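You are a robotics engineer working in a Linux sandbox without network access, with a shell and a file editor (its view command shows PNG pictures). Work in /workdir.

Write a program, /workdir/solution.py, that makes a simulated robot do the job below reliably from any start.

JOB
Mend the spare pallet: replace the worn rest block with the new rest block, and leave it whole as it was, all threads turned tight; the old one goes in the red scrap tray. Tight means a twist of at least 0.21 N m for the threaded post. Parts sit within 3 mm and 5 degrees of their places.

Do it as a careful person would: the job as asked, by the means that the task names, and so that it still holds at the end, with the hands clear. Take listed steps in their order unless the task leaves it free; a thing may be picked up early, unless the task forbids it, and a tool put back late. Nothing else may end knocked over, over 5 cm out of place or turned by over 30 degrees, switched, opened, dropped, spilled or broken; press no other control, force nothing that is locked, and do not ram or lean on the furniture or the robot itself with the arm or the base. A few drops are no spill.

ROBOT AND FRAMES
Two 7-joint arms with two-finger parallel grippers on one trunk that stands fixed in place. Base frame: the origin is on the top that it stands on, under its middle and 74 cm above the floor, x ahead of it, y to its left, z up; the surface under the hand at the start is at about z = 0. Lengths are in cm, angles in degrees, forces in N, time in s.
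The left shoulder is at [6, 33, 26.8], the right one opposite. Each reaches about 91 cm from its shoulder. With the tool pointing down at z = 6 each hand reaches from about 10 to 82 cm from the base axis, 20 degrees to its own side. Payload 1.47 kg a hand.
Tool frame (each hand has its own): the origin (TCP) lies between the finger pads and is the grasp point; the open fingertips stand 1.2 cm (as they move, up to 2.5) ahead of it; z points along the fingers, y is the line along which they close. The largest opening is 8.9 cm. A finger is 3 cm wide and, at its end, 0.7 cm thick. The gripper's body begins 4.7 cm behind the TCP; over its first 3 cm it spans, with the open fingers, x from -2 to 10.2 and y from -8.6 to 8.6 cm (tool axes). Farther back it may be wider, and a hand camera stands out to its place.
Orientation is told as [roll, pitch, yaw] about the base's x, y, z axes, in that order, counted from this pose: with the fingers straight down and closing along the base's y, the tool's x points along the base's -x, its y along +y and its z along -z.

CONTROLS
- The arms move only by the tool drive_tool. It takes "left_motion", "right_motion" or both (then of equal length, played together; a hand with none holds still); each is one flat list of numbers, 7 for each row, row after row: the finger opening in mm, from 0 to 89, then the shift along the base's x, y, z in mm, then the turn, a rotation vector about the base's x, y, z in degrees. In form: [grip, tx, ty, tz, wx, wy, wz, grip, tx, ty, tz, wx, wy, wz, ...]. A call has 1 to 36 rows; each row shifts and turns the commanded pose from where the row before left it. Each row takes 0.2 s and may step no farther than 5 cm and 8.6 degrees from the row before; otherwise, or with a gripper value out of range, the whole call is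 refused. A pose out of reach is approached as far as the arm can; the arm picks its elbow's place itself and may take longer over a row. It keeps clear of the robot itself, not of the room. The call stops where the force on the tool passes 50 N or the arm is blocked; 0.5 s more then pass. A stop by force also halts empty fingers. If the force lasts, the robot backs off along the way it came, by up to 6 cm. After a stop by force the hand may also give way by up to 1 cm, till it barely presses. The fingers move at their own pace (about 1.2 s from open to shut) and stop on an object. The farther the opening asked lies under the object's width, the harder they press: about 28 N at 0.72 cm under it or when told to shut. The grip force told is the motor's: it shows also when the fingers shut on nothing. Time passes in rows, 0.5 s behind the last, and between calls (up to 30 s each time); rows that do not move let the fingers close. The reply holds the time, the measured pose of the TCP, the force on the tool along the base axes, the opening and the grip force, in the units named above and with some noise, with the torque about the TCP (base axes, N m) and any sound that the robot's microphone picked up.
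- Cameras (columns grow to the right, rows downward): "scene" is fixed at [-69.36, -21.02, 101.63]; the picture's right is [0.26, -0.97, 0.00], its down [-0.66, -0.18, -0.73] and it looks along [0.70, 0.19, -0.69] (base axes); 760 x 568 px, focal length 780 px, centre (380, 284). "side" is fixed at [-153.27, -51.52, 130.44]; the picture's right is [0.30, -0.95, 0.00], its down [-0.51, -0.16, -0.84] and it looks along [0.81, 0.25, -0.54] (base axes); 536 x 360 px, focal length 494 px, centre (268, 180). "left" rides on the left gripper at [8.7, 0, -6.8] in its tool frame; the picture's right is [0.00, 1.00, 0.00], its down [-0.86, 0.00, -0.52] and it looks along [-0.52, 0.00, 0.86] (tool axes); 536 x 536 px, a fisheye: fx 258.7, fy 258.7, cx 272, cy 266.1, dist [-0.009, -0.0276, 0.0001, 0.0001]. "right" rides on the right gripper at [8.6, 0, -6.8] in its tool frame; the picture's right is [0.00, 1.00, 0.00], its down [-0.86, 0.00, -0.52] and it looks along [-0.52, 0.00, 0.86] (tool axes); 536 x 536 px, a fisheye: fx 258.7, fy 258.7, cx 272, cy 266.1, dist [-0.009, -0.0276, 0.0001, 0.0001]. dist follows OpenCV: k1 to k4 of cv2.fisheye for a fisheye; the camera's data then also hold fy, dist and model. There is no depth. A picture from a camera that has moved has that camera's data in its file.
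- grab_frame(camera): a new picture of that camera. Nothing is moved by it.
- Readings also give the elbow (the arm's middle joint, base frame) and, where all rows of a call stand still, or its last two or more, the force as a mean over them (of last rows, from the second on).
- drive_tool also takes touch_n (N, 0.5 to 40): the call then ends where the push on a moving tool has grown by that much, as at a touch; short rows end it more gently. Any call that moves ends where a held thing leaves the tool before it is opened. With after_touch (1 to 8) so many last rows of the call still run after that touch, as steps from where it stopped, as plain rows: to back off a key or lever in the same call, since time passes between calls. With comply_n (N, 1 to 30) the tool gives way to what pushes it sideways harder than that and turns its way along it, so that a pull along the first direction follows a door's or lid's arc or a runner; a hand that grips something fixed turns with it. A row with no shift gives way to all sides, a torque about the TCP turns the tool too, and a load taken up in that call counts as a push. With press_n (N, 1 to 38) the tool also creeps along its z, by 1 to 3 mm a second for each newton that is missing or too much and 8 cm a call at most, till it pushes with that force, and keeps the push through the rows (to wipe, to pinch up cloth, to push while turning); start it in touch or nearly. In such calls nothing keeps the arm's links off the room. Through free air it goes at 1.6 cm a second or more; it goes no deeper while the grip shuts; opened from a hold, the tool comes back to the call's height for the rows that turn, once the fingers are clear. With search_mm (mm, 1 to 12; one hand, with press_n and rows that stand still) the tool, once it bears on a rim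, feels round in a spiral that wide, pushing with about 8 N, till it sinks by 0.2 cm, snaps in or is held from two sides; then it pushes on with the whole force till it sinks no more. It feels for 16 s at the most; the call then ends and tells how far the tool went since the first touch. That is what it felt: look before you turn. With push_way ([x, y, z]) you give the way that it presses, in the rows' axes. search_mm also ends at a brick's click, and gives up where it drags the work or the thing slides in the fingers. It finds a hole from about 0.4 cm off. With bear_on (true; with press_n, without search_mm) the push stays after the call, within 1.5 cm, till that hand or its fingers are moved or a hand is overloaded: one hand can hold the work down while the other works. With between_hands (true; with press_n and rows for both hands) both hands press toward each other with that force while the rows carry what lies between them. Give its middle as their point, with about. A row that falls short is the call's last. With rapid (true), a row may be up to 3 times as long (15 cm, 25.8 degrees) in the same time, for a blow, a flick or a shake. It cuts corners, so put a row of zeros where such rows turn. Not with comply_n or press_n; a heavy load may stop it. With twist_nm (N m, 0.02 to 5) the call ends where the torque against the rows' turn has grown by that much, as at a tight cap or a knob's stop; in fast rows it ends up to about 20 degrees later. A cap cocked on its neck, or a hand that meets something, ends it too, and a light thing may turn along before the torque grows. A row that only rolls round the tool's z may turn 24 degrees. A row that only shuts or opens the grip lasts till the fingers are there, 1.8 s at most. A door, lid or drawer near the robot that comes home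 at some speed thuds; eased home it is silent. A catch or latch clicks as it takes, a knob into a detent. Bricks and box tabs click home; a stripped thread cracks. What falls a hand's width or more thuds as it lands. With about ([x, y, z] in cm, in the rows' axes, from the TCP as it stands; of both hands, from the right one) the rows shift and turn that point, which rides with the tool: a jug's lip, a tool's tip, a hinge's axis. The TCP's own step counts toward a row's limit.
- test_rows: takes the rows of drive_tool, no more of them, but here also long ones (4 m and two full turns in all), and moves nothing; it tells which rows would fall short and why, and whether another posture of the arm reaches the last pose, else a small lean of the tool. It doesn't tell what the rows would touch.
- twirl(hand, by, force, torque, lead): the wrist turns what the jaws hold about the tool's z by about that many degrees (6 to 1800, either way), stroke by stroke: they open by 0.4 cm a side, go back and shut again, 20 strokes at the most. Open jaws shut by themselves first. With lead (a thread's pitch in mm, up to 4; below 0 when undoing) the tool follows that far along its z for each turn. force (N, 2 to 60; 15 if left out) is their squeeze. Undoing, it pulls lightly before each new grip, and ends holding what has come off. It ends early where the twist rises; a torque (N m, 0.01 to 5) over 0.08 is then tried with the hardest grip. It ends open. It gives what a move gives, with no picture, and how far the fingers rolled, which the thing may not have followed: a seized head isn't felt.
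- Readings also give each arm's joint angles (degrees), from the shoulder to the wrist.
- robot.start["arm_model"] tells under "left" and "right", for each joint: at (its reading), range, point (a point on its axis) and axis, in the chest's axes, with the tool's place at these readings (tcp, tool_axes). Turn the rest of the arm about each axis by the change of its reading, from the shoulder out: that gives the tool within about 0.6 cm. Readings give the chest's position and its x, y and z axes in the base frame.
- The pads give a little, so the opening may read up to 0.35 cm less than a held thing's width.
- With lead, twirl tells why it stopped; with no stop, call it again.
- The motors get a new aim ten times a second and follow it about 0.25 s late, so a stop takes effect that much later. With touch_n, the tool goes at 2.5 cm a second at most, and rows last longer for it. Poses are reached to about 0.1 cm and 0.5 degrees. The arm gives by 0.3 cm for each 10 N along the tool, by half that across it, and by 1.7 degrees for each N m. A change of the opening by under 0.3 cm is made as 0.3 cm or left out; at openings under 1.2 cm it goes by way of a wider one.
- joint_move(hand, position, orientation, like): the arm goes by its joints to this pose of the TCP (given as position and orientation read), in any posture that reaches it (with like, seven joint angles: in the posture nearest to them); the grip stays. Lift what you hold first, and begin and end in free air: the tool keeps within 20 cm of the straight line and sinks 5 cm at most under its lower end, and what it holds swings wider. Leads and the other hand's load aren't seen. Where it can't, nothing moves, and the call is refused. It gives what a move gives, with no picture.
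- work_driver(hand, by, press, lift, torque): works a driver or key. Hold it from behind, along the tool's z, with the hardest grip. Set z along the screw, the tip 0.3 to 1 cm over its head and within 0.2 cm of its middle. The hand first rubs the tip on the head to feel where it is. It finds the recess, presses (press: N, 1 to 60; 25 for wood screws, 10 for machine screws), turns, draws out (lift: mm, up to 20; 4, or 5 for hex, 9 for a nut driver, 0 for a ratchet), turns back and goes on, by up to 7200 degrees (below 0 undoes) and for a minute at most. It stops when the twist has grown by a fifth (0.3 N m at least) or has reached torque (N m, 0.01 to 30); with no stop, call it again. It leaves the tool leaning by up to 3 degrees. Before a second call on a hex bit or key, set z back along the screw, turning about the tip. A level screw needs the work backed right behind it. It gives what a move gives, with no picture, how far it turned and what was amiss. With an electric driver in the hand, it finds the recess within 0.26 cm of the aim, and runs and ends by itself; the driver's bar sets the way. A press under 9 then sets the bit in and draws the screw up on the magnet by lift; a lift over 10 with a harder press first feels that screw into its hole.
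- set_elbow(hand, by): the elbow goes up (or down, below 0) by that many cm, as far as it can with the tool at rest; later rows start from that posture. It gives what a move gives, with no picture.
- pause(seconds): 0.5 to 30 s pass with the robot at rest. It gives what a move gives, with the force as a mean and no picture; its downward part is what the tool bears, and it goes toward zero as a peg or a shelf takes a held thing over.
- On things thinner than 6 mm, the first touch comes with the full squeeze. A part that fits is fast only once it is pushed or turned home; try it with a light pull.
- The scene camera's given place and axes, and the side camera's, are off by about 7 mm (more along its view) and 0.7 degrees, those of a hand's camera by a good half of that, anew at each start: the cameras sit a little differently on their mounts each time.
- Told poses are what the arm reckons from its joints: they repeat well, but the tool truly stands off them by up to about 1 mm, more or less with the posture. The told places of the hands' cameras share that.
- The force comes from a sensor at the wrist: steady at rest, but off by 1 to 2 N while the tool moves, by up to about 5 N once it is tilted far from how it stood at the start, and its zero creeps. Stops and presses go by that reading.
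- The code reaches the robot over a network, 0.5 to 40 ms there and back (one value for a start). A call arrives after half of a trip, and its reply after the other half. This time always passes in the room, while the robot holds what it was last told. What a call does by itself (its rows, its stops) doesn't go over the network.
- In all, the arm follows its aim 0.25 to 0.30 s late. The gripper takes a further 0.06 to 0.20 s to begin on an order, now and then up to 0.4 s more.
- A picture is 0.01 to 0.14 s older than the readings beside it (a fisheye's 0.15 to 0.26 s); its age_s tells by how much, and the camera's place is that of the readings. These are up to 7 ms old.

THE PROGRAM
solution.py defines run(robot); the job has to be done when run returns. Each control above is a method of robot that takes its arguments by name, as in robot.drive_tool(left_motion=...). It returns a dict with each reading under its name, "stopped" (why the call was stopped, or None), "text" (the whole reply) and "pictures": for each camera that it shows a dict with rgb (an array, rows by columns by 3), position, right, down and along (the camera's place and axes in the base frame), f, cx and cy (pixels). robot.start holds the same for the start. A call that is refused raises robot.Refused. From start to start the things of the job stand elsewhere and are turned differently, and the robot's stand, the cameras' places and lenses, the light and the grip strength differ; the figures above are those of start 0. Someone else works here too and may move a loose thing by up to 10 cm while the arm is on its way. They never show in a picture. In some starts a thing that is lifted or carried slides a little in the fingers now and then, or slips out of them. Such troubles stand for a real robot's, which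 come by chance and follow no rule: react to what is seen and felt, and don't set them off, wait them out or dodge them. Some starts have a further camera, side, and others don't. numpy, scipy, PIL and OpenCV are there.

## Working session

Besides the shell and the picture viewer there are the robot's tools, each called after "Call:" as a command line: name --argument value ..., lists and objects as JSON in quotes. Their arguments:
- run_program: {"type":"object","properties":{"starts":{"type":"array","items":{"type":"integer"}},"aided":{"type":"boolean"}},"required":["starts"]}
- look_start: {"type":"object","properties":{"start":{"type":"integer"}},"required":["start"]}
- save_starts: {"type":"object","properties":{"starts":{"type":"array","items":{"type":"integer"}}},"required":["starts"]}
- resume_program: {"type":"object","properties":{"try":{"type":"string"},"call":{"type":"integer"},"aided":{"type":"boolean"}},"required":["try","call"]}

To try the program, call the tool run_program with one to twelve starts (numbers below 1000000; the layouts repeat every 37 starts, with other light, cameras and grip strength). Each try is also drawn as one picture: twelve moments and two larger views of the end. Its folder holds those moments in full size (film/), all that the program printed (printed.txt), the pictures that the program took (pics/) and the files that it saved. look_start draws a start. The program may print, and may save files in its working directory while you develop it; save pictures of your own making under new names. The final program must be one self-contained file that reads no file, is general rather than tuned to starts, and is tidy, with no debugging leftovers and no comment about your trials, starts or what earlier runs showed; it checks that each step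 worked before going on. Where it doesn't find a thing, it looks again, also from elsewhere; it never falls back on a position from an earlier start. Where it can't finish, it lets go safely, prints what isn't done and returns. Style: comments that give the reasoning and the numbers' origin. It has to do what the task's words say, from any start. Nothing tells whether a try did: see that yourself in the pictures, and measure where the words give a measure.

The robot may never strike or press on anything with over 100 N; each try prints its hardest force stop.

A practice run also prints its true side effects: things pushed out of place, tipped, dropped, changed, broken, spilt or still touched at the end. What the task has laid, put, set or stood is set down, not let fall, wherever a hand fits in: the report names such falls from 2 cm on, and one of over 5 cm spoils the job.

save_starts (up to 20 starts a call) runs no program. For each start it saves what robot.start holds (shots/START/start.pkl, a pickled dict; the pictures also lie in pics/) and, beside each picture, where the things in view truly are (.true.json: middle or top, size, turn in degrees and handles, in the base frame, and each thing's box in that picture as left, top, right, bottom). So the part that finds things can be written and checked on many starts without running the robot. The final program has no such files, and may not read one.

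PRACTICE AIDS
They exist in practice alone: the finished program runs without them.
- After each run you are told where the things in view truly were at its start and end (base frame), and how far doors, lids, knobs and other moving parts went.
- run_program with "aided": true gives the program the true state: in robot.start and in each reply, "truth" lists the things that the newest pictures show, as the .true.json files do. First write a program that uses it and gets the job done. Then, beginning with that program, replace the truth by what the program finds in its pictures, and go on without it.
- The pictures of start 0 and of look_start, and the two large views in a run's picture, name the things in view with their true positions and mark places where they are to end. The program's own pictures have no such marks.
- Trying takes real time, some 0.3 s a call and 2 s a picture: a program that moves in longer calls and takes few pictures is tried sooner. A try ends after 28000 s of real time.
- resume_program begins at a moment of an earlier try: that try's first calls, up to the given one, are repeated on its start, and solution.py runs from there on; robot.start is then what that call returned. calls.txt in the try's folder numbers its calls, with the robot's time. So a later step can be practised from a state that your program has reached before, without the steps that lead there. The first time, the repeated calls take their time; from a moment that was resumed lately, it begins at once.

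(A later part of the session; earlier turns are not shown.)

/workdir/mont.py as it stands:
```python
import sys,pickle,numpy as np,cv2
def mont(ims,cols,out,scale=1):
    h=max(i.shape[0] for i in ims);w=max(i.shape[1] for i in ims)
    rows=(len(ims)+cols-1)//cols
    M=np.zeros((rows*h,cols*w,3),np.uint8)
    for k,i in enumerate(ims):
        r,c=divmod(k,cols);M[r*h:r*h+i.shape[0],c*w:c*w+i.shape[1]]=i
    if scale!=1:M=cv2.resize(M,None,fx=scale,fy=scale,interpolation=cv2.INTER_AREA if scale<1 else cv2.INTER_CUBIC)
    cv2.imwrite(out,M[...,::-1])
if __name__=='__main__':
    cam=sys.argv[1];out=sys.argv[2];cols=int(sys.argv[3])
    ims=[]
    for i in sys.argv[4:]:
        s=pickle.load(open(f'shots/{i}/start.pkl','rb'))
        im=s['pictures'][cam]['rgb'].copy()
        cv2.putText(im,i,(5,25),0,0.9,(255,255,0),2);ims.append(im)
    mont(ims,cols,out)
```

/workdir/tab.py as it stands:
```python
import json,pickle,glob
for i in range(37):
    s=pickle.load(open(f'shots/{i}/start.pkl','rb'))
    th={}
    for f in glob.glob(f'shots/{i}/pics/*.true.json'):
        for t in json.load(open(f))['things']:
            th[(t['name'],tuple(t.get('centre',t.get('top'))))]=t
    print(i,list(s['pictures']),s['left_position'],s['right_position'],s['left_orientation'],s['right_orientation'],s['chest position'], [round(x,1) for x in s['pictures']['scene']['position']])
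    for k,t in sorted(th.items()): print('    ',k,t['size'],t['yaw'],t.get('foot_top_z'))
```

View /workdir/v/a.png

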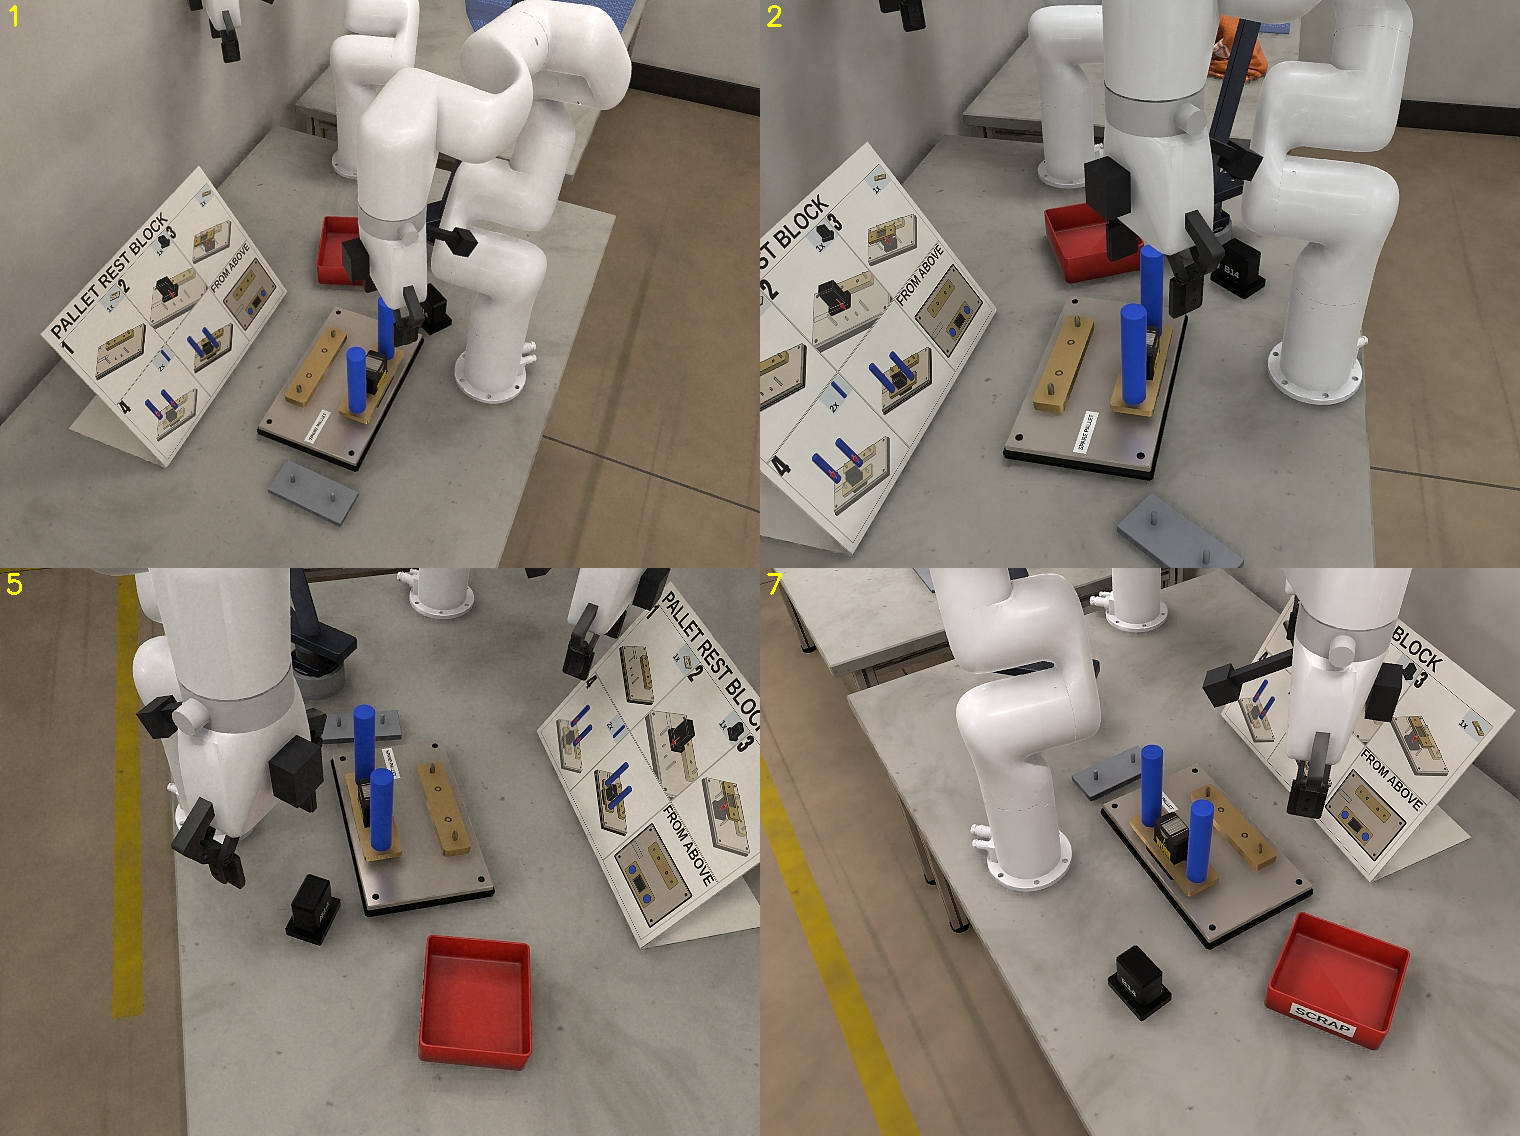

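View /workdir/v/b.png

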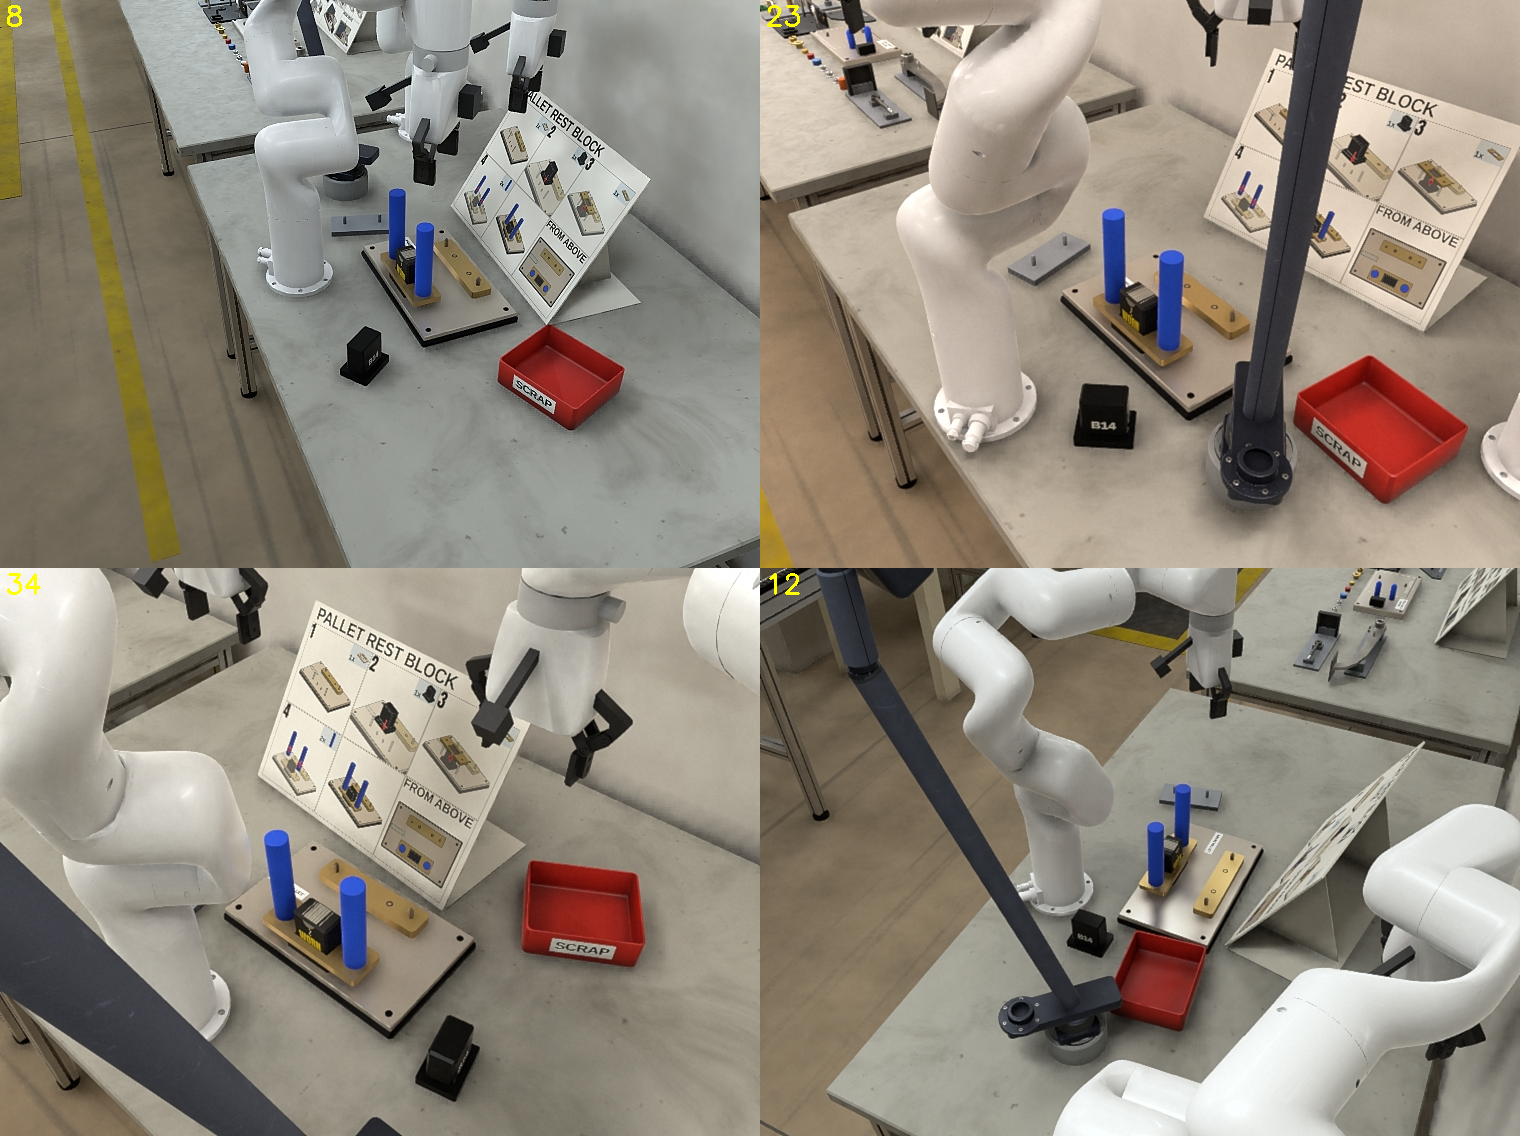

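```bash
cd /workdir; python3 -c "
import pickle,cv2,numpy as np
from mont import mont
def g(i,c='scene'): return pickle.load(open(f'shots/{i}/start.pkl','rb'))['pictures'][c]['rgb']
a=cv2.resize(g(34)[20:350,240:550],None,fx=3,fy=3,interpolation=cv2.INTER_CUBIC)
b=cv2.resize(g(23)[170:470,220:540],None,fx=3,fy=3,interpolation=cv2.INTER_CUBIC)
mont([a,b],2,'v/a.png')
"; python3 mont.py left v/b.png 3 2 3 6 23 34 31; python3 tab.py | grep -A9 -E '^(17|18|19) ' | cut -c1-150
```

```text
17 ['scene', 'right', 'left', 'side'] [36.95, 52.37, 30.48] [32.68, -33.0, 30.51] [0.0, 0.0, -0.1] [0.0, 0.0, 0.0] [0.02, 0.01, 26.81] [np.float64(26.
     ('keeper plate', (27.0, 29.6, 4.1)) [16.0, 5.4, 1.0] -135.0 [3.6, 4.6]
     ('new rest block', (7.9, 12.4, 3.3)) [7.2, 5.2, 6.6] 85.0 [0.0, 6.6]
     ('post stand', (50.6, 42.3, 1.5)) [6.0, 13.0, 3.0] -118.0 [0.0, 3.0]
     ('red scrap tray', (19.5, -5.5, 0.4)) [14.4, 12.4] -156.0 None
     ('scrap tray', (19.5, -5.5, 2.5)) [15.0, 13.0, 5.0] -156.0 [0.0, 5.0]
     ('spare pallet', (30.7, 25.8, 3.0)) [30.0, 18.5, 6.0] -135.0 [0.0, 6.0]
     ('threaded post', (22.8, 25.3, 11.5)) [3.0, 3.0, 13.7] -135.0 [4.7, 18.4]
     ('threaded post', (31.3, 33.8, 11.5)) [3.0, 3.0, 13.7] -135.0 [4.7, 18.4]
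     ('worn rest block', (27.0, 29.6, 5.7)) [7.2, 5.2, 6.6] -135.0 [2.4, 9.0]
18 ['scene', 'right', 'left', 'side'] [42.1, 44.03, 28.0] [32.69, -33.02, 35.69] [0.2, 0.0, 0.1] [0.0, 0.0, 0.0] [0.0, 0.01, 26.8] [np.float64(-44.0),
     ('keeper plate', (27.0, 22.5, 4.1)) [16.0, 5.4, 1.0] -135.0 [3.6, 4.6]
     ('new rest block', (3.9, 10.9, 3.3)) [7.2, 5.2, 6.6] -8.0 [0.0, 6.6]
     ('post stand', (42.9, 39.3, 1.5)) [6.0, 13.0, 3.0] -120.0 [0.0, 3.0]
     ('red scrap tray', (13.4, -8.9, 0.4)) [14.4, 12.4] -158.0 None
     ('spare pallet', (30.7, 18.8, 3.0)) [30.0, 18.5, 6.0] -135.0 [0.0, 6.0]
     ('threaded post', (22.8, 18.2, 11.5)) [3.0, 3.0, 13.7] -135.0 [4.7, 18.4]
     ('threaded post', (31.3, 26.7, 11.5)) [3.0, 3.0, 13.7] -135.0 [4.7, 18.4]
     ('worn rest block', (27.0, 22.5, 5.7)) [7.2, 5.2, 6.6] -135.0 [2.4, 9.0]
19 ['scene', 'right', 'left', 'side'] [46.31, -1.55, 30.11] [33.7, -39.09, 34.22] [0.0, 0.0, 0.1] [0.0, 0.1, 0.0] [-0.01, -0.01, 26.8] [np.float64(45.
     ('keeper plate', (27.0, -29.6, 4.1)) [16.0, 5.4, 1.0] -45.0 [3.6, 4.6]
     ('leaflet', (54.4, 1.7, 13.3)) [42.0, 19.3, 26.5] -45.0 [0.0, 26.5]
     ('new rest block', (37.7, -52.2, 3.3)) [7.2, 5.2, 6.6] -25.0 [0.0, 6.6]
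     ('post stand', (20.6, -5.2, 1.5)) [6.0, 13.0, 3.0] -52.0 [0.0, 3.0]
     ('red scrap tray', (54.4, -48.3, 0.4)) [14.4, 12.4] -45.0 None
     ('scrap tray', (54.4, -48.3, 2.5)) [15.0, 13.0, 5.0] -45.0 [0.0, 5.0]
     ('spare pallet', (30.7, -25.8, 3.0)) [30.0, 18.5, 6.0] -45.0 [0.0, 6.0]
     ('threaded post', (22.8, -25.3, 11.5)) [3.0, 3.0, 13.7] -45.0 [4.7, 18.4]
     ('threaded post', (31.3, -33.8, 11.5)) [3.0, 3.0, 13.7] -45.0 [4.7, 18.4]
```

View /workdir/v/a.png

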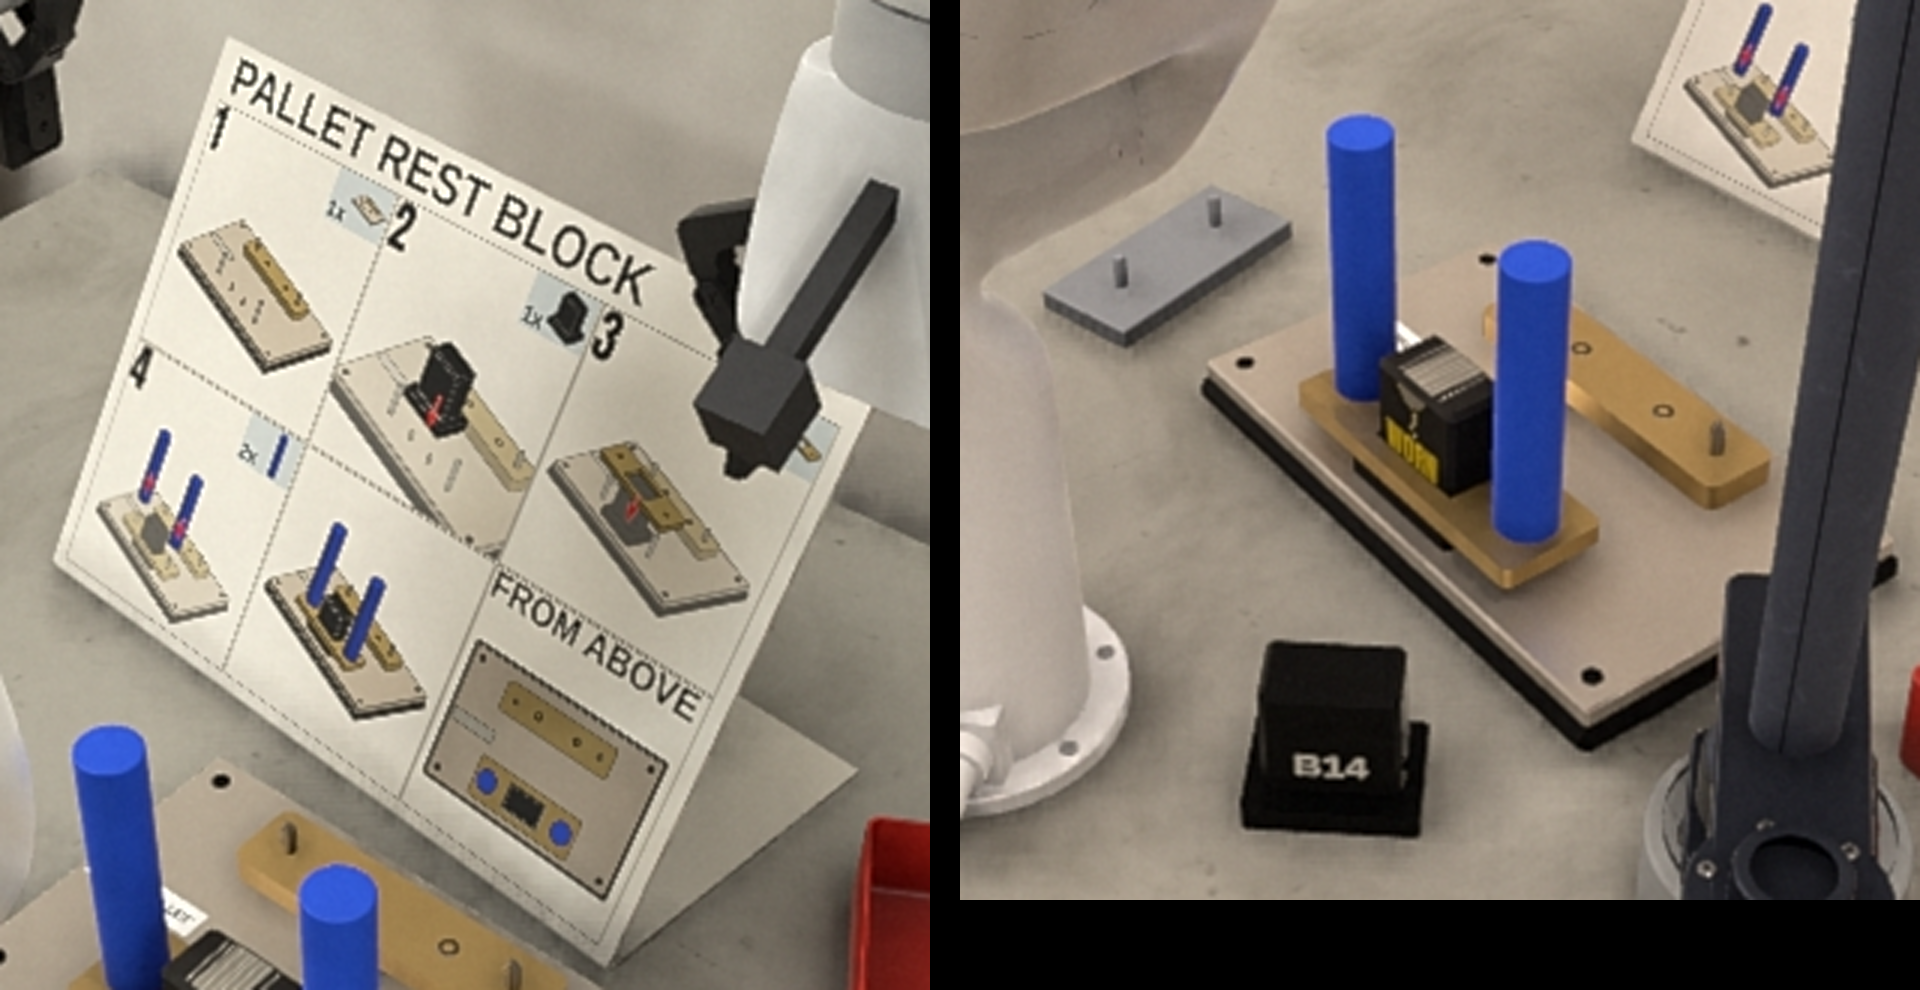

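View /workdir/v/b.png

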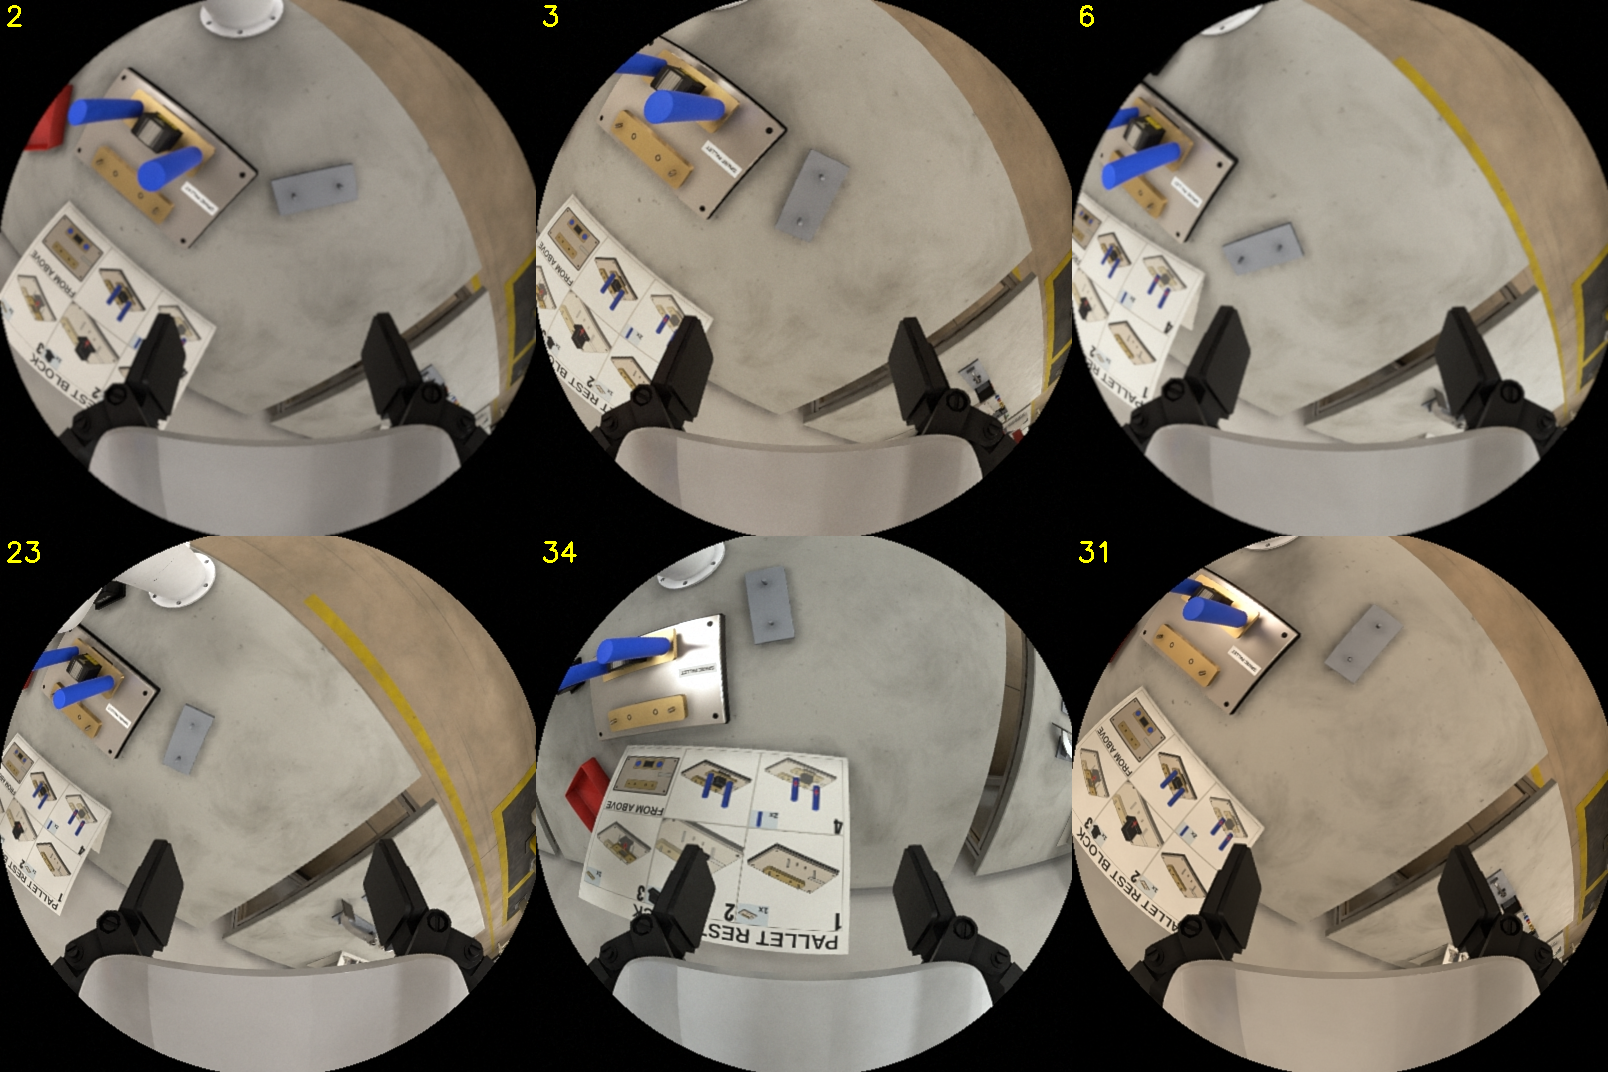

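```bash
cd /workdir; cat > lib0.py <<'E'
import numpy as np, pickle, time
from scipy.spatial.transform import Rotation as Rot
R0=np.diag([-1.,1.,-1.])
def Rof(o): return Rot.from_euler('xyz',o,degrees=True).as_matrix()
class Arm:
    def __init__(s,robot,hand):
        s.r=robot;s.h=hand;s.last=robot.start;s.grip=robot.start[hand+'_gripper_width']*10
        s.log=[]
    @property
    def p(s): return np.array(s.last[s.h+'_position'],float)
    @property
    def R(s): return Rof(s.last[s.h+'_orientation'])
    def show(s,tag):
        l=s.last;h=s.h
        print(tag,'t',l['t'],l[h+'_position'],l[h+'_orientation'],'F',l[h+'_force'],'T',l[h+'_wrist_torque'],'w',l[h+'_gripper_width'],l[h+'_gripper_force'],'q',l[h+'_joint angles'],'STOP' if l['stopped'] else '',l['stopped'] or '')
    def rows(s,p,o,step=3.,astep=8.,grip=None):
        d=np.array(p,float)-s.p
        w=np.zeros(3) if o is None else Rot.from_matrix(Rof(o)@s.R.T).as_rotvec(degrees=True)
        n=int(max(1,np.ceil(np.linalg.norm(d)/step),np.ceil(np.linalg.norm(w)/astep)))
        g=s.grip if grip is None else grip
        return [float(x) for x in [g,*(d*10/n),*(w/n)]]*n
    def go(s,p,o=None,step=3.,grip=None,tag='go',**k):
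        if grip is not None: s.grip=grip
        rows=s.rows(p,o,step)
        for i in range(0,len(rows),36*7):
            s.last=s.r.drive_tool(**{s.h+'_motion':rows[i:i+36*7]},**k)
            if s.last['stopped']: break
        s.show(tag);return s.last
    def raw(s,rows,tag='raw',**k):
        s.last=s.r.drive_tool(**{s.h+'_motion':[float(x) for x in rows]},**k);s.show(tag);return s.last
    def setgrip(s,g):
        s.grip=g;return s.raw([g,0,0,0,0,0,0],'grip')
    def look(s,name,cam=None):
        r=s.r.grab_frame(camera=cam or s.h)
        pickle.dump(r,open(name+'.pkl','wb'))
        return r
def truth(r,name):
    return [t for t in r.get('truth',[]) if t['name']==name]
E
cat > probe.py <<'E'
def run(robot):
    st=robot.start
    print(st['truth'])
    a=Arm(robot,'left')
    T=st['truth']; T=T['things'] if isinstance(T,dict) else T
    g=lambda n:[t for t in T if t['name']==n]
    c=np.array(g('worn rest block')[0]['centre'])
    r=a.go([c[0]+4,c[1],30],[0,0,0]);print(r.keys(),list(r.get('pictures',{})));print(r['text'])
    t=time.time();r=a.look('p0');print(time.time()-t,r.keys());print(r['text'])
    a.go([c[0]+4,c[1]-4,26],[0,0,-45]);a.look('p1')
    a.go([c[0]+1,c[1]-1,21],[0,0,-45]);a.look('p2')
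    a.go([c[0]+2,c[1]+2,26],[0,0,45]);a.look('p3')
    a.go([c[0]+2,c[1]+2,30],[0,0,0])
    nb=np.array(g('new rest block')[0]['centre'])
    for h in ('left','right'):
      b=a if h=='left' else Arm(robot,'right')
      for yaw in (-135,-90,-45,0,45,90,135):
        rows=b.rows([nb[0],nb[1],30],[0,0,yaw],step=1000,astep=1000)+[89,0,0,-250,0,0,0]
        r=robot.test_rows(**{h+'_motion':rows});print(h,yaw,r['text'], [k for k in r.keys()])
    posts=[np.array(t['centre']) for t in g('threaded post')]
    p=max(posts,key=lambda p:p[0])
    a.go([p[0],p[1],24],[0,0,-45],grip=50);a.look('p4')
    a.go([p[0],p[1],17],[0,0,-45],touch_n=8);a.look('p5')
    a.setgrip(20);a.look('p6')
    r=robot.twirl(hand='left',by=-720,force=30,lead=-1.25);a.last=r;print(r['text'])
    a.look('p7');a.look('p7s','scene')
E
cat lib0.py probe.py > solution.py
```

```text
(no output)
```

Call:
run_program --starts '[2]' --aided true

```text
start 2: the program ran to its end; ended at 84 s after 32 calls; force stops 0; side effects: none; picture: runs/003_start2/film.png
truly, at the start (base frame, cm): new rest block middle [1.7, 11.8, 3.3], turned 100.0 degrees; keeper plate middle [27.0, 22.5, 4.1], turned -135.0 degrees; threaded post middle [31.3, 26.7, 11.5], turned -135.0 degrees; threaded post middle [22.8, 18.2, 11.5], turned -135.0 degrees; worn rest block middle [27.0, 22.5, 5.7], turned -135.0 degrees; red scrap tray top [16.0, -8.1, 0.4], turned -106.0 degrees; post stand middle [37.3, 44.5, 1.5], turned -166.0 degrees; spare pallet middle [30.7, 18.8, 3.0], turned -135.0 degrees
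truly, at the end (base frame, cm): new rest block middle [1.7, 11.8, 3.3], turned 100.0 degrees; keeper plate middle [27.0, 22.5, 4.1], turned -135.0 degrees; threaded post middle [31.3, 26.7, 11.8], turned -135.0 degrees; threaded post middle [22.8, 18.2, 11.5], turned -135.0 degrees; worn rest block middle [27.0, 22.5, 5.7], turned -135.0 degrees; red scrap tray top [16.0, -8.1, 0.4], turned -106.0 degrees; spare pallet middle [30.7, 18.8, 3.0], turned -135.0 degrees; post stand middle [37.3, 44.5, 1.5], turned -166.0 degrees; leaflet middle [58.0, 4.4, 13.3], turned -137.0 degrees; scrap tray middle [16.0, -8.1, 2.5], turned -106.0 degrees
ld meet the other arm; short by 10.1 cm and 0.0 degrees; no clear posture reaches the last pose from here; it does with the tool turned by [0.0, 15.0, 0.0] degrees about the base axes) ['stopped', 'text', 'right hand would fall short', 'truth', 'pictures']
right 45 right hand would fall short: row 1, 2 (row 1: the arm would meet the other arm; short by 9.6 cm and 8.0 degrees; no clear posture reaches the last pose from here; it does with the tool turned by [11.0, 11.0, 0.0] degrees about the base axes) ['stopped', 'text', 'right hand would fall short', 'truth', 'pictures']
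right 90 right hand would fall short: row 1, 2 (row 1: the arm would meet the other arm; short by 9.6 cm and 16.0 degrees; no clear posture reaches the last pose from here; it does with the tool turned by [0.0, 15.0, 0.0] degrees about the base axes) ['stopped', 'text', 'right hand would fall short', 'truth', 'pictures']
right 135 right hand would fall short: row 1, 2 (row 1: the arm would meet the other arm; short by 9.7 cm and 24.0 degrees; no clear posture reaches the last pose from here; it does with the tool turned by [0.0, 15.0, 0.0] degrees about the base axes) ['stopped', 'text', 'right hand would fall short', 'truth', 'pictures']
go t 10.3 [31.21, 26.76, 23.84] [-0.1, 0.1, -45.2] F [-0.2, 0.0, 0.6] T [-0.01, -0.02, 0.0] w 4.99 0.1 q [-39.5, -59.5, 38.8, 149.2, 32.7, 84.8, 114.1]  
go t 13.6 [31.36, 26.7, 17.03] [0.0, 0.1, -45.0] F [-0.2, 0.1, 0.5] T [-0.02, -0.03, 0.0] w 4.99 0.0 q [-38.5, -58.2, 47.1, 157.8, 40.2, 74.4, 113.2]  
grip t 14.9 [31.34, 26.67, 17.04] [-0.1, -0.1, -44.8] F [-1.9, -1.7, 0.9] T [-0.02, 0.03, 0.0] w 2.97 24.8 q [-38.4, -58.4, 47.0, 158.0, 40.4, 74.4, 113.3]  
t: 83.9
left_position: [31.22, 26.74, 17.29]
left_orientation: [0.3, 0.2, -45.6]
left_force: [-0.1, 0.0, 0.0]
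left_mean force: [-0.17, -0.1, 0.05]
left_wrist_torque: [0.0, -0.01, 0.01]
left_gripper_width: 4.44
left_gripper_force: 0.2
left_joint angles: [-24.4, -49.6, 36.1, 159.3, 28.8, 66.9, 123.3]
left_elbow: [-10.5, 22.11, 48.99]
right_position: [32.66, -33.01, 35.69]
right_orientation: [0.0, 0.0, 0.0]
right_force: [-0.1, -0.2, -0.2]
right_mean force: [0.08, -0.05, -0.15]
right_wrist_torque: [0.02, -0.01, -0.01]
right_gripper_width: 8.88
right_gripper_force: 0.1
right_joint angles: [57.9, -53.6, -31.8, 128.5, -25.5, 99.6, -146.8]
right_elbow: [-2.8, -52.21, 47.81]
chest position: [0.01, -0.01, 26.8]
chest axes: [[1.0, 0.0, 0.0], [0.0, 1.0, 0.0], [0.0, 0.0, 1.0]]
fingers rolled: -720.0
strokes: 6
```

```bash
cd /workdir; ls -R runs/003_start2 | head -60; cut -c1-420 runs/003_start2/printed.txt | head -90; cat runs/003_start2/calls.txt | cut -c1-150
```

```text
runs/003_start2:
calls.txt
film
film.png
p0.pkl
p1.pkl
p2.pkl
p3.pkl
p4.pkl
p5.pkl
p6.pkl
p7.pkl
p7s.pkl
pics
printed.txt
solution.py

runs/003_start2/film:
00_0s.png
01_0s.png
02_7s.png
03_7s.png
04_14s.png
05_14s.png
06_84s.png
07_84s.png
08_84s.png
09_84s.png
10_84s.png
11_84s.png

runs/003_start2/pics:
000_left.json
000_left.png
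000_right.json
000_right.png
000_scene.json
000_scene.png
000_side.json
000_side.png
002_left.json
002_left.png
004_left.json
004_left.png
006_left.json
006_left.png
009_left.json
009_left.png
026_left.json
026_left.png
029_left.json
029_left.png
031_left.json
031_left.png
034_left.json
034_left.png
035_scene.json
035_scene.png
[{'name': 'new rest block', 'centre': [1.7, 11.8, 3.3], 'size': [7.2, 5.2, 6.6], 'yaw': 100.0, 'tilt': 0, 'foot_top_z': [0.0, 6.6]}, {'name': 'keeper plate', 'centre': [27.0, 22.5, 4.1], 'size': [16.0, 5.4, 1.0], 'yaw': -135.0, 'tilt': 0, 'foot_top_z': [3.6, 4.6]}, {'name': 'threaded post', 'centre': [31.3, 26.7, 11.5], 'size': [3.0, 3.0, 13.7], 'yaw': -135.0, 'tilt': 0, 'foot_top_z': [4.7, 18.4]}, {'name': 'threaded
go t 1.8 [31.0, 22.48, 30.03] [0.1, -0.1, 0.0] F [0.1, 0.2, 0.4] T [-0.04, 0.0, 0.0] w 8.88 0.0 q [-41.4, -60.9, 38.4, 137.4, 33.0, 95.9, 163.7]  
dict_keys(['stopped', 'text', 't', 'left_position', 'left_orientation', 'left_force', 'left_wrist_torque', 'left_gripper_width', 'left_gripper_force', 'left_joint angles', 'left_elbow', 'right_position', 'right_orientation', 'right_force', 'right_wrist_torque', 'right_gripper_width', 'right_gripper_force', 'right_joint angles', 'right_elbow', "left joints allow a turn about the tool's z of", 'chest position', 'chest 
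t: 1.8
left_position: [31.0, 22.48, 30.03]
left_orientation: [0.1, -0.1, 0.0]
left_force: [0.1, 0.2, 0.4]
left_wrist_torque: [-0.04, 0.0, 0.0]
left_gripper_width: 8.88
left_gripper_force: 0.0
left_joint angles: [-41.4, -60.9, 38.4, 137.4, 33.0, 95.9, 163.7]
left_elbow: [-9.6, 15.0, 44.69]
right_position: [32.66, -33.02, 35.69]
right_orientation: [0.0, 0.0, 0.0]
right_force: [0.1, 0.1, 0.0]
right_wrist_torque: [-0.01, 0.02, 0.0]
right_gripper_width: 8.88
right_gripper_force: 0.1
right_joint angles: [57.9, -53.6, -31.8, 128.5, -25.5, 99.6, -146.8]
right_elbow: [-2.8, -52.21, 47.81]
left joints allow a turn about the tool's z of: [360.0, -20.0]
chest position: [0.01, -0.01, 26.8]
chest axes: [[1.0, 0.0, 0.0], [0.0, 1.0, 0.0], [0.0, 0.0, 1.0]]
1.644136905670166 dict_keys(['stopped', 'text', 'taken', 'truth', 'pictures'])
taken
go t 3.5 [31.0, 18.53, 26.01] [0.0, 0.0, -44.8] F [-0.2, 0.4, 0.6] T [-0.05, -0.03, 0.0] w 8.88 0.0 q [-27.3, -54.2, 41.0, 142.2, 32.3, 85.0, 131.7]  
go t 4.7 [27.97, 21.51, 20.94] [0.0, 0.0, -44.9] F [-0.3, 0.0, 0.1] T [0.0, -0.04, 0.0] w 8.88 0.0 q [-22.5, -61.2, 39.4, 155.0, 34.2, 81.3, 128.4]  
go t 7.3 [28.84, 23.73, 24.84] [-0.3, 0.1, 23.5] F [0.1, -0.1, 0.0] T [0.0, 0.02, -0.01] w 8.88 0.0 q [-50.2, -76.8, 42.7, 147.3, 42.6, 101.3, 175.3]  
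go t 8.4 [29.0, 24.55, 30.1] [0.2, 0.0, 0.1] F [-0.1, 0.3, 0.4] T [-0.04, -0.02, 0.0] w 8.88 0.0 q [-50.4, -70.3, 37.0, 139.4, 35.5, 103.4, 153.4]  
left -135 left hand would fall short: row 2 (row 2: the arm would meet the robot's body; short by 7.3 cm and 0.0 degrees; another posture of the arm reaches the last pose) ['stopped', 'text', 'left hand would fall short', 'truth', 'pictures']
left -90 left hand would fall short: row 2 (row 2: the arm would meet the robot's body; short by 19.2 cm and 0.0 degrees; another posture of the arm reaches the last pose) ['stopped', 'text', 'left hand would fall short', 'truth', 'pictures']
left -45 left hand would fall short: row 2 (row 2: the arm would meet the robot's body; short by 7.2 cm and 0.0 degrees; another posture of the arm reaches the last pose) ['stopped', 'text', 'left hand would fall short', 'truth', 'pictures']
left 0 left hand would fall short: row 1, 2 (row 1: the arm would meet the robot's body; short by 16.1 cm and 0.0 degrees; another posture of the arm reaches the last pose) ['stopped', 'text', 'left hand would fall short', 'truth', 'pictures']
left 45 left hand would fall short: row 1, 2 (row 1: the arm would meet the robot's body; short by 19.4 cm and 29.0 degrees; another posture of the arm reaches the last pose) ['stopped', 'text', 'left hand would fall short', 'truth', 'pictures']
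left 90 left hand would fall short: row 1, 2 (row 1: the arm would meet the robot's body; short by 22.7 cm and 67.0 degrees; no clear posture reaches the last pose from here; it does with the tool turned by [-11.0, -11.0, 0.0] degrees about the base axes) ['stopped', 'text', 'left hand would fall short', 'truth', 'pictures']
left 135 left hand would fall short: row 1, 2 (row 1: the arm would meet the robot's body; short by 24.8 cm and 111.0 degrees; another posture of the arm reaches the last pose) ['stopped', 'text', 'left hand would fall short', 'truth', 'pictures']
right -135 right hand would fall short: row 1, 2 (row 1: the arm would meet the other arm; short by 10.5 cm and 26.0 degrees; no clear posture reaches the last pose from here; it does with the tool turned by [11.0, 11.0, 0.0] degrees about the base axes) ['stopped', 'text', 'right hand would fall short', 'truth', 'pictures']
right -90 right hand would fall short: row 1, 2 (row 1: the arm would meet the other arm; short by 9.6 cm and 16.0 degrees; no clear posture reaches the last pose from here; it does with the tool turned by [0.0, 15.0, 0.0] degrees about the base axes) ['stopped', 'text', 'right hand would fall short', 'truth', 'pictures']
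right -45 right hand would fall short: row 1, 2 (row 1: the arm would meet the other arm; short by 9.6 cm and 8.0 degrees; no clear posture reaches the last pose from here; it does with the tool turned by [0.0, 15.0, 0.0] degrees about the base axes) ['stopped', 'text', 'right hand would fall short', 'truth', 'pictures']
right 0 right hand would fall short: row 1, 2 (row 1: the arm would meet the other arm; short by 10.1 cm and 0.0 degrees; no clear posture reaches the last pose from here; it does with the tool turned by [0.0, 15.0, 0.0] degrees about the base axes) ['stopped', 'text', 'right hand would fall short', 'truth', 'pictures']
right 45 right hand would fall short: row 1, 2 (row 1: the arm would meet the other arm; short by 9.6 cm and 8.0 degrees; no clear posture reaches the last pose from here; it does with the tool turned by [11.0, 11.0, 0.0] degrees about the base axes) ['stopped', 'text', 'right hand would fall short', 'truth', 'pictures']
right 90 right hand would fall short: row 1, 2 (row 1: the arm would meet the other arm; short by 9.6 cm and 16.0 degrees; no clear posture reaches the last pose from here; it does with the tool turned by [0.0, 15.0, 0.0] degrees about the base axes) ['stopped', 'text', 'right hand would fall short', 'truth', 'pictures']
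right 135 right hand would fall short: row 1, 2 (row 1: the arm would meet the other arm; short by 9.7 cm and 24.0 degrees; no clear posture reaches the last pose from here; it does with the tool turned by [0.0, 15.0, 0.0] degrees about the base axes) ['stopped', 'text', 'right hand would fall short', 'truth', 'pictures']
go t 10.3 [31.21, 26.76, 23.84] [-0.1, 0.1, -45.2] F [-0.2, 0.0, 0.6] T [-0.01, -0.02, 0.0] w 4.99 0.1 q [-39.5, -59.5, 38.8, 149.2, 32.7, 84.8, 114.1]  
go t 13.6 [31.36, 26.7, 17.03] [0.0, 0.1, -45.0] F [-0.2, 0.1, 0.5] T [-0.02, -0.03, 0.0] w 4.99 0.0 q [-38.5, -58.2, 47.1, 157.8, 40.2, 74.4, 113.2]  
grip t 14.9 [31.34, 26.67, 17.04] [-0.1, -0.1, -44.8] F [-1.9, -1.7, 0.9] T [-0.02, 0.03, 0.0] w 2.97 24.8 q [-38.4, -58.4, 47.0, 158.0, 40.4, 74.4, 113.3]  
t: 83.9
left_position: [31.22, 26.74, 17.29]
left_orientation: [0.3, 0.2, -45.6]
left_force: [-0.1, 0.0, 0.0]
left_mean force: [-0.17, -0.1, 0.05]
left_wrist_torque: [0.0, -0.01, 0.01]
left_gripper_width: 4.44
left_gripper_force: 0.2
left_joint angles: [-24.4, -49.6, 36.1, 159.3, 28.8, 66.9, 123.3]
left_elbow: [-10.5, 22.11, 48.99]
right_position: [32.66, -33.01, 35.69]
right_orientation: [0.0, 0.0, 0.0]
right_force: [-0.1, -0.2, -0.2]
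right_mean force: [0.08, -0.05, -0.15]
right_wrist_torque: [0.02, -0.01, -0.01]
right_gripper_width: 8.88
right_gripper_force: 0.1
right_joint angles: [57.9, -53.6, -31.8, 128.5, -25.5, 99.6, -146.8]
right_elbow: [-2.8, -52.21, 47.81]
chest position: [0.01, -0.01, 26.8]
chest axes: [[1.0, 0.0, 0.0], [0.0, 1.0, 0.0], [0.0, 0.0, 1.0]]
fingers rolled: -720.0
strokes: 6
1 1.8 s drive_tool
2 1.8 s grab_frame
3 3.5 s drive_tool
4 3.5 s grab_frame
5 4.7 s drive_tool
6 4.7 s grab_frame
7 7.3 s drive_tool
8 7.3 s grab_frame
9 8.4 s drive_tool
10 8.4 s test_rows
11 8.4 s test_rows
12 8.5 s test_rows
13 8.5 s test_rows
14 8.5 s test_rows
15 8.5 s test_rows
16 8.5 s test_rows
17 8.5 s test_rows
18 8.5 s test_rows
19 8.5 s test_rows
20 8.5 s test_rows
21 8.5 s test_rows
22 8.5 s test_rows
23 8.5 s test_rows
24 10.3 s drive_tool
25 10.3 s grab_frame
26 13.6 s drive_tool
27 13.6 s grab_frame
28 14.9 s drive_tool
29 14.9 s grab_frame
30 83.9 s twirl
31 83.9 s grab_frame
32 83.9 s grab_frame
```

```bash
cd /workdir; cat > showp.py <<'E'
import sys,pickle,cv2,glob
from mont import mont
# usage: showp.py out cols scale files...
ims=[]
for f in sys.argv[4:]:
    if f.endswith('.pkl'):
        r=pickle.load(open(f,'rb'));im=list(r['pictures'].values())[0]['rgb'].copy()
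    else: im=cv2.imread(f)[...,::-1].copy()
    cv2.putText(im,f.split('/')[-1][:-4],(3,14),0,0.5,(255,255,0),1);ims.append(im)
mont(ims,int(sys.argv[2]),sys.argv[1],float(sys.argv[3]))
E
python3 showp.py v/a.png 3 1.1 runs/003_start2/p{0,1,2,3,4,6}.pkl
```

```text
(no output)
```

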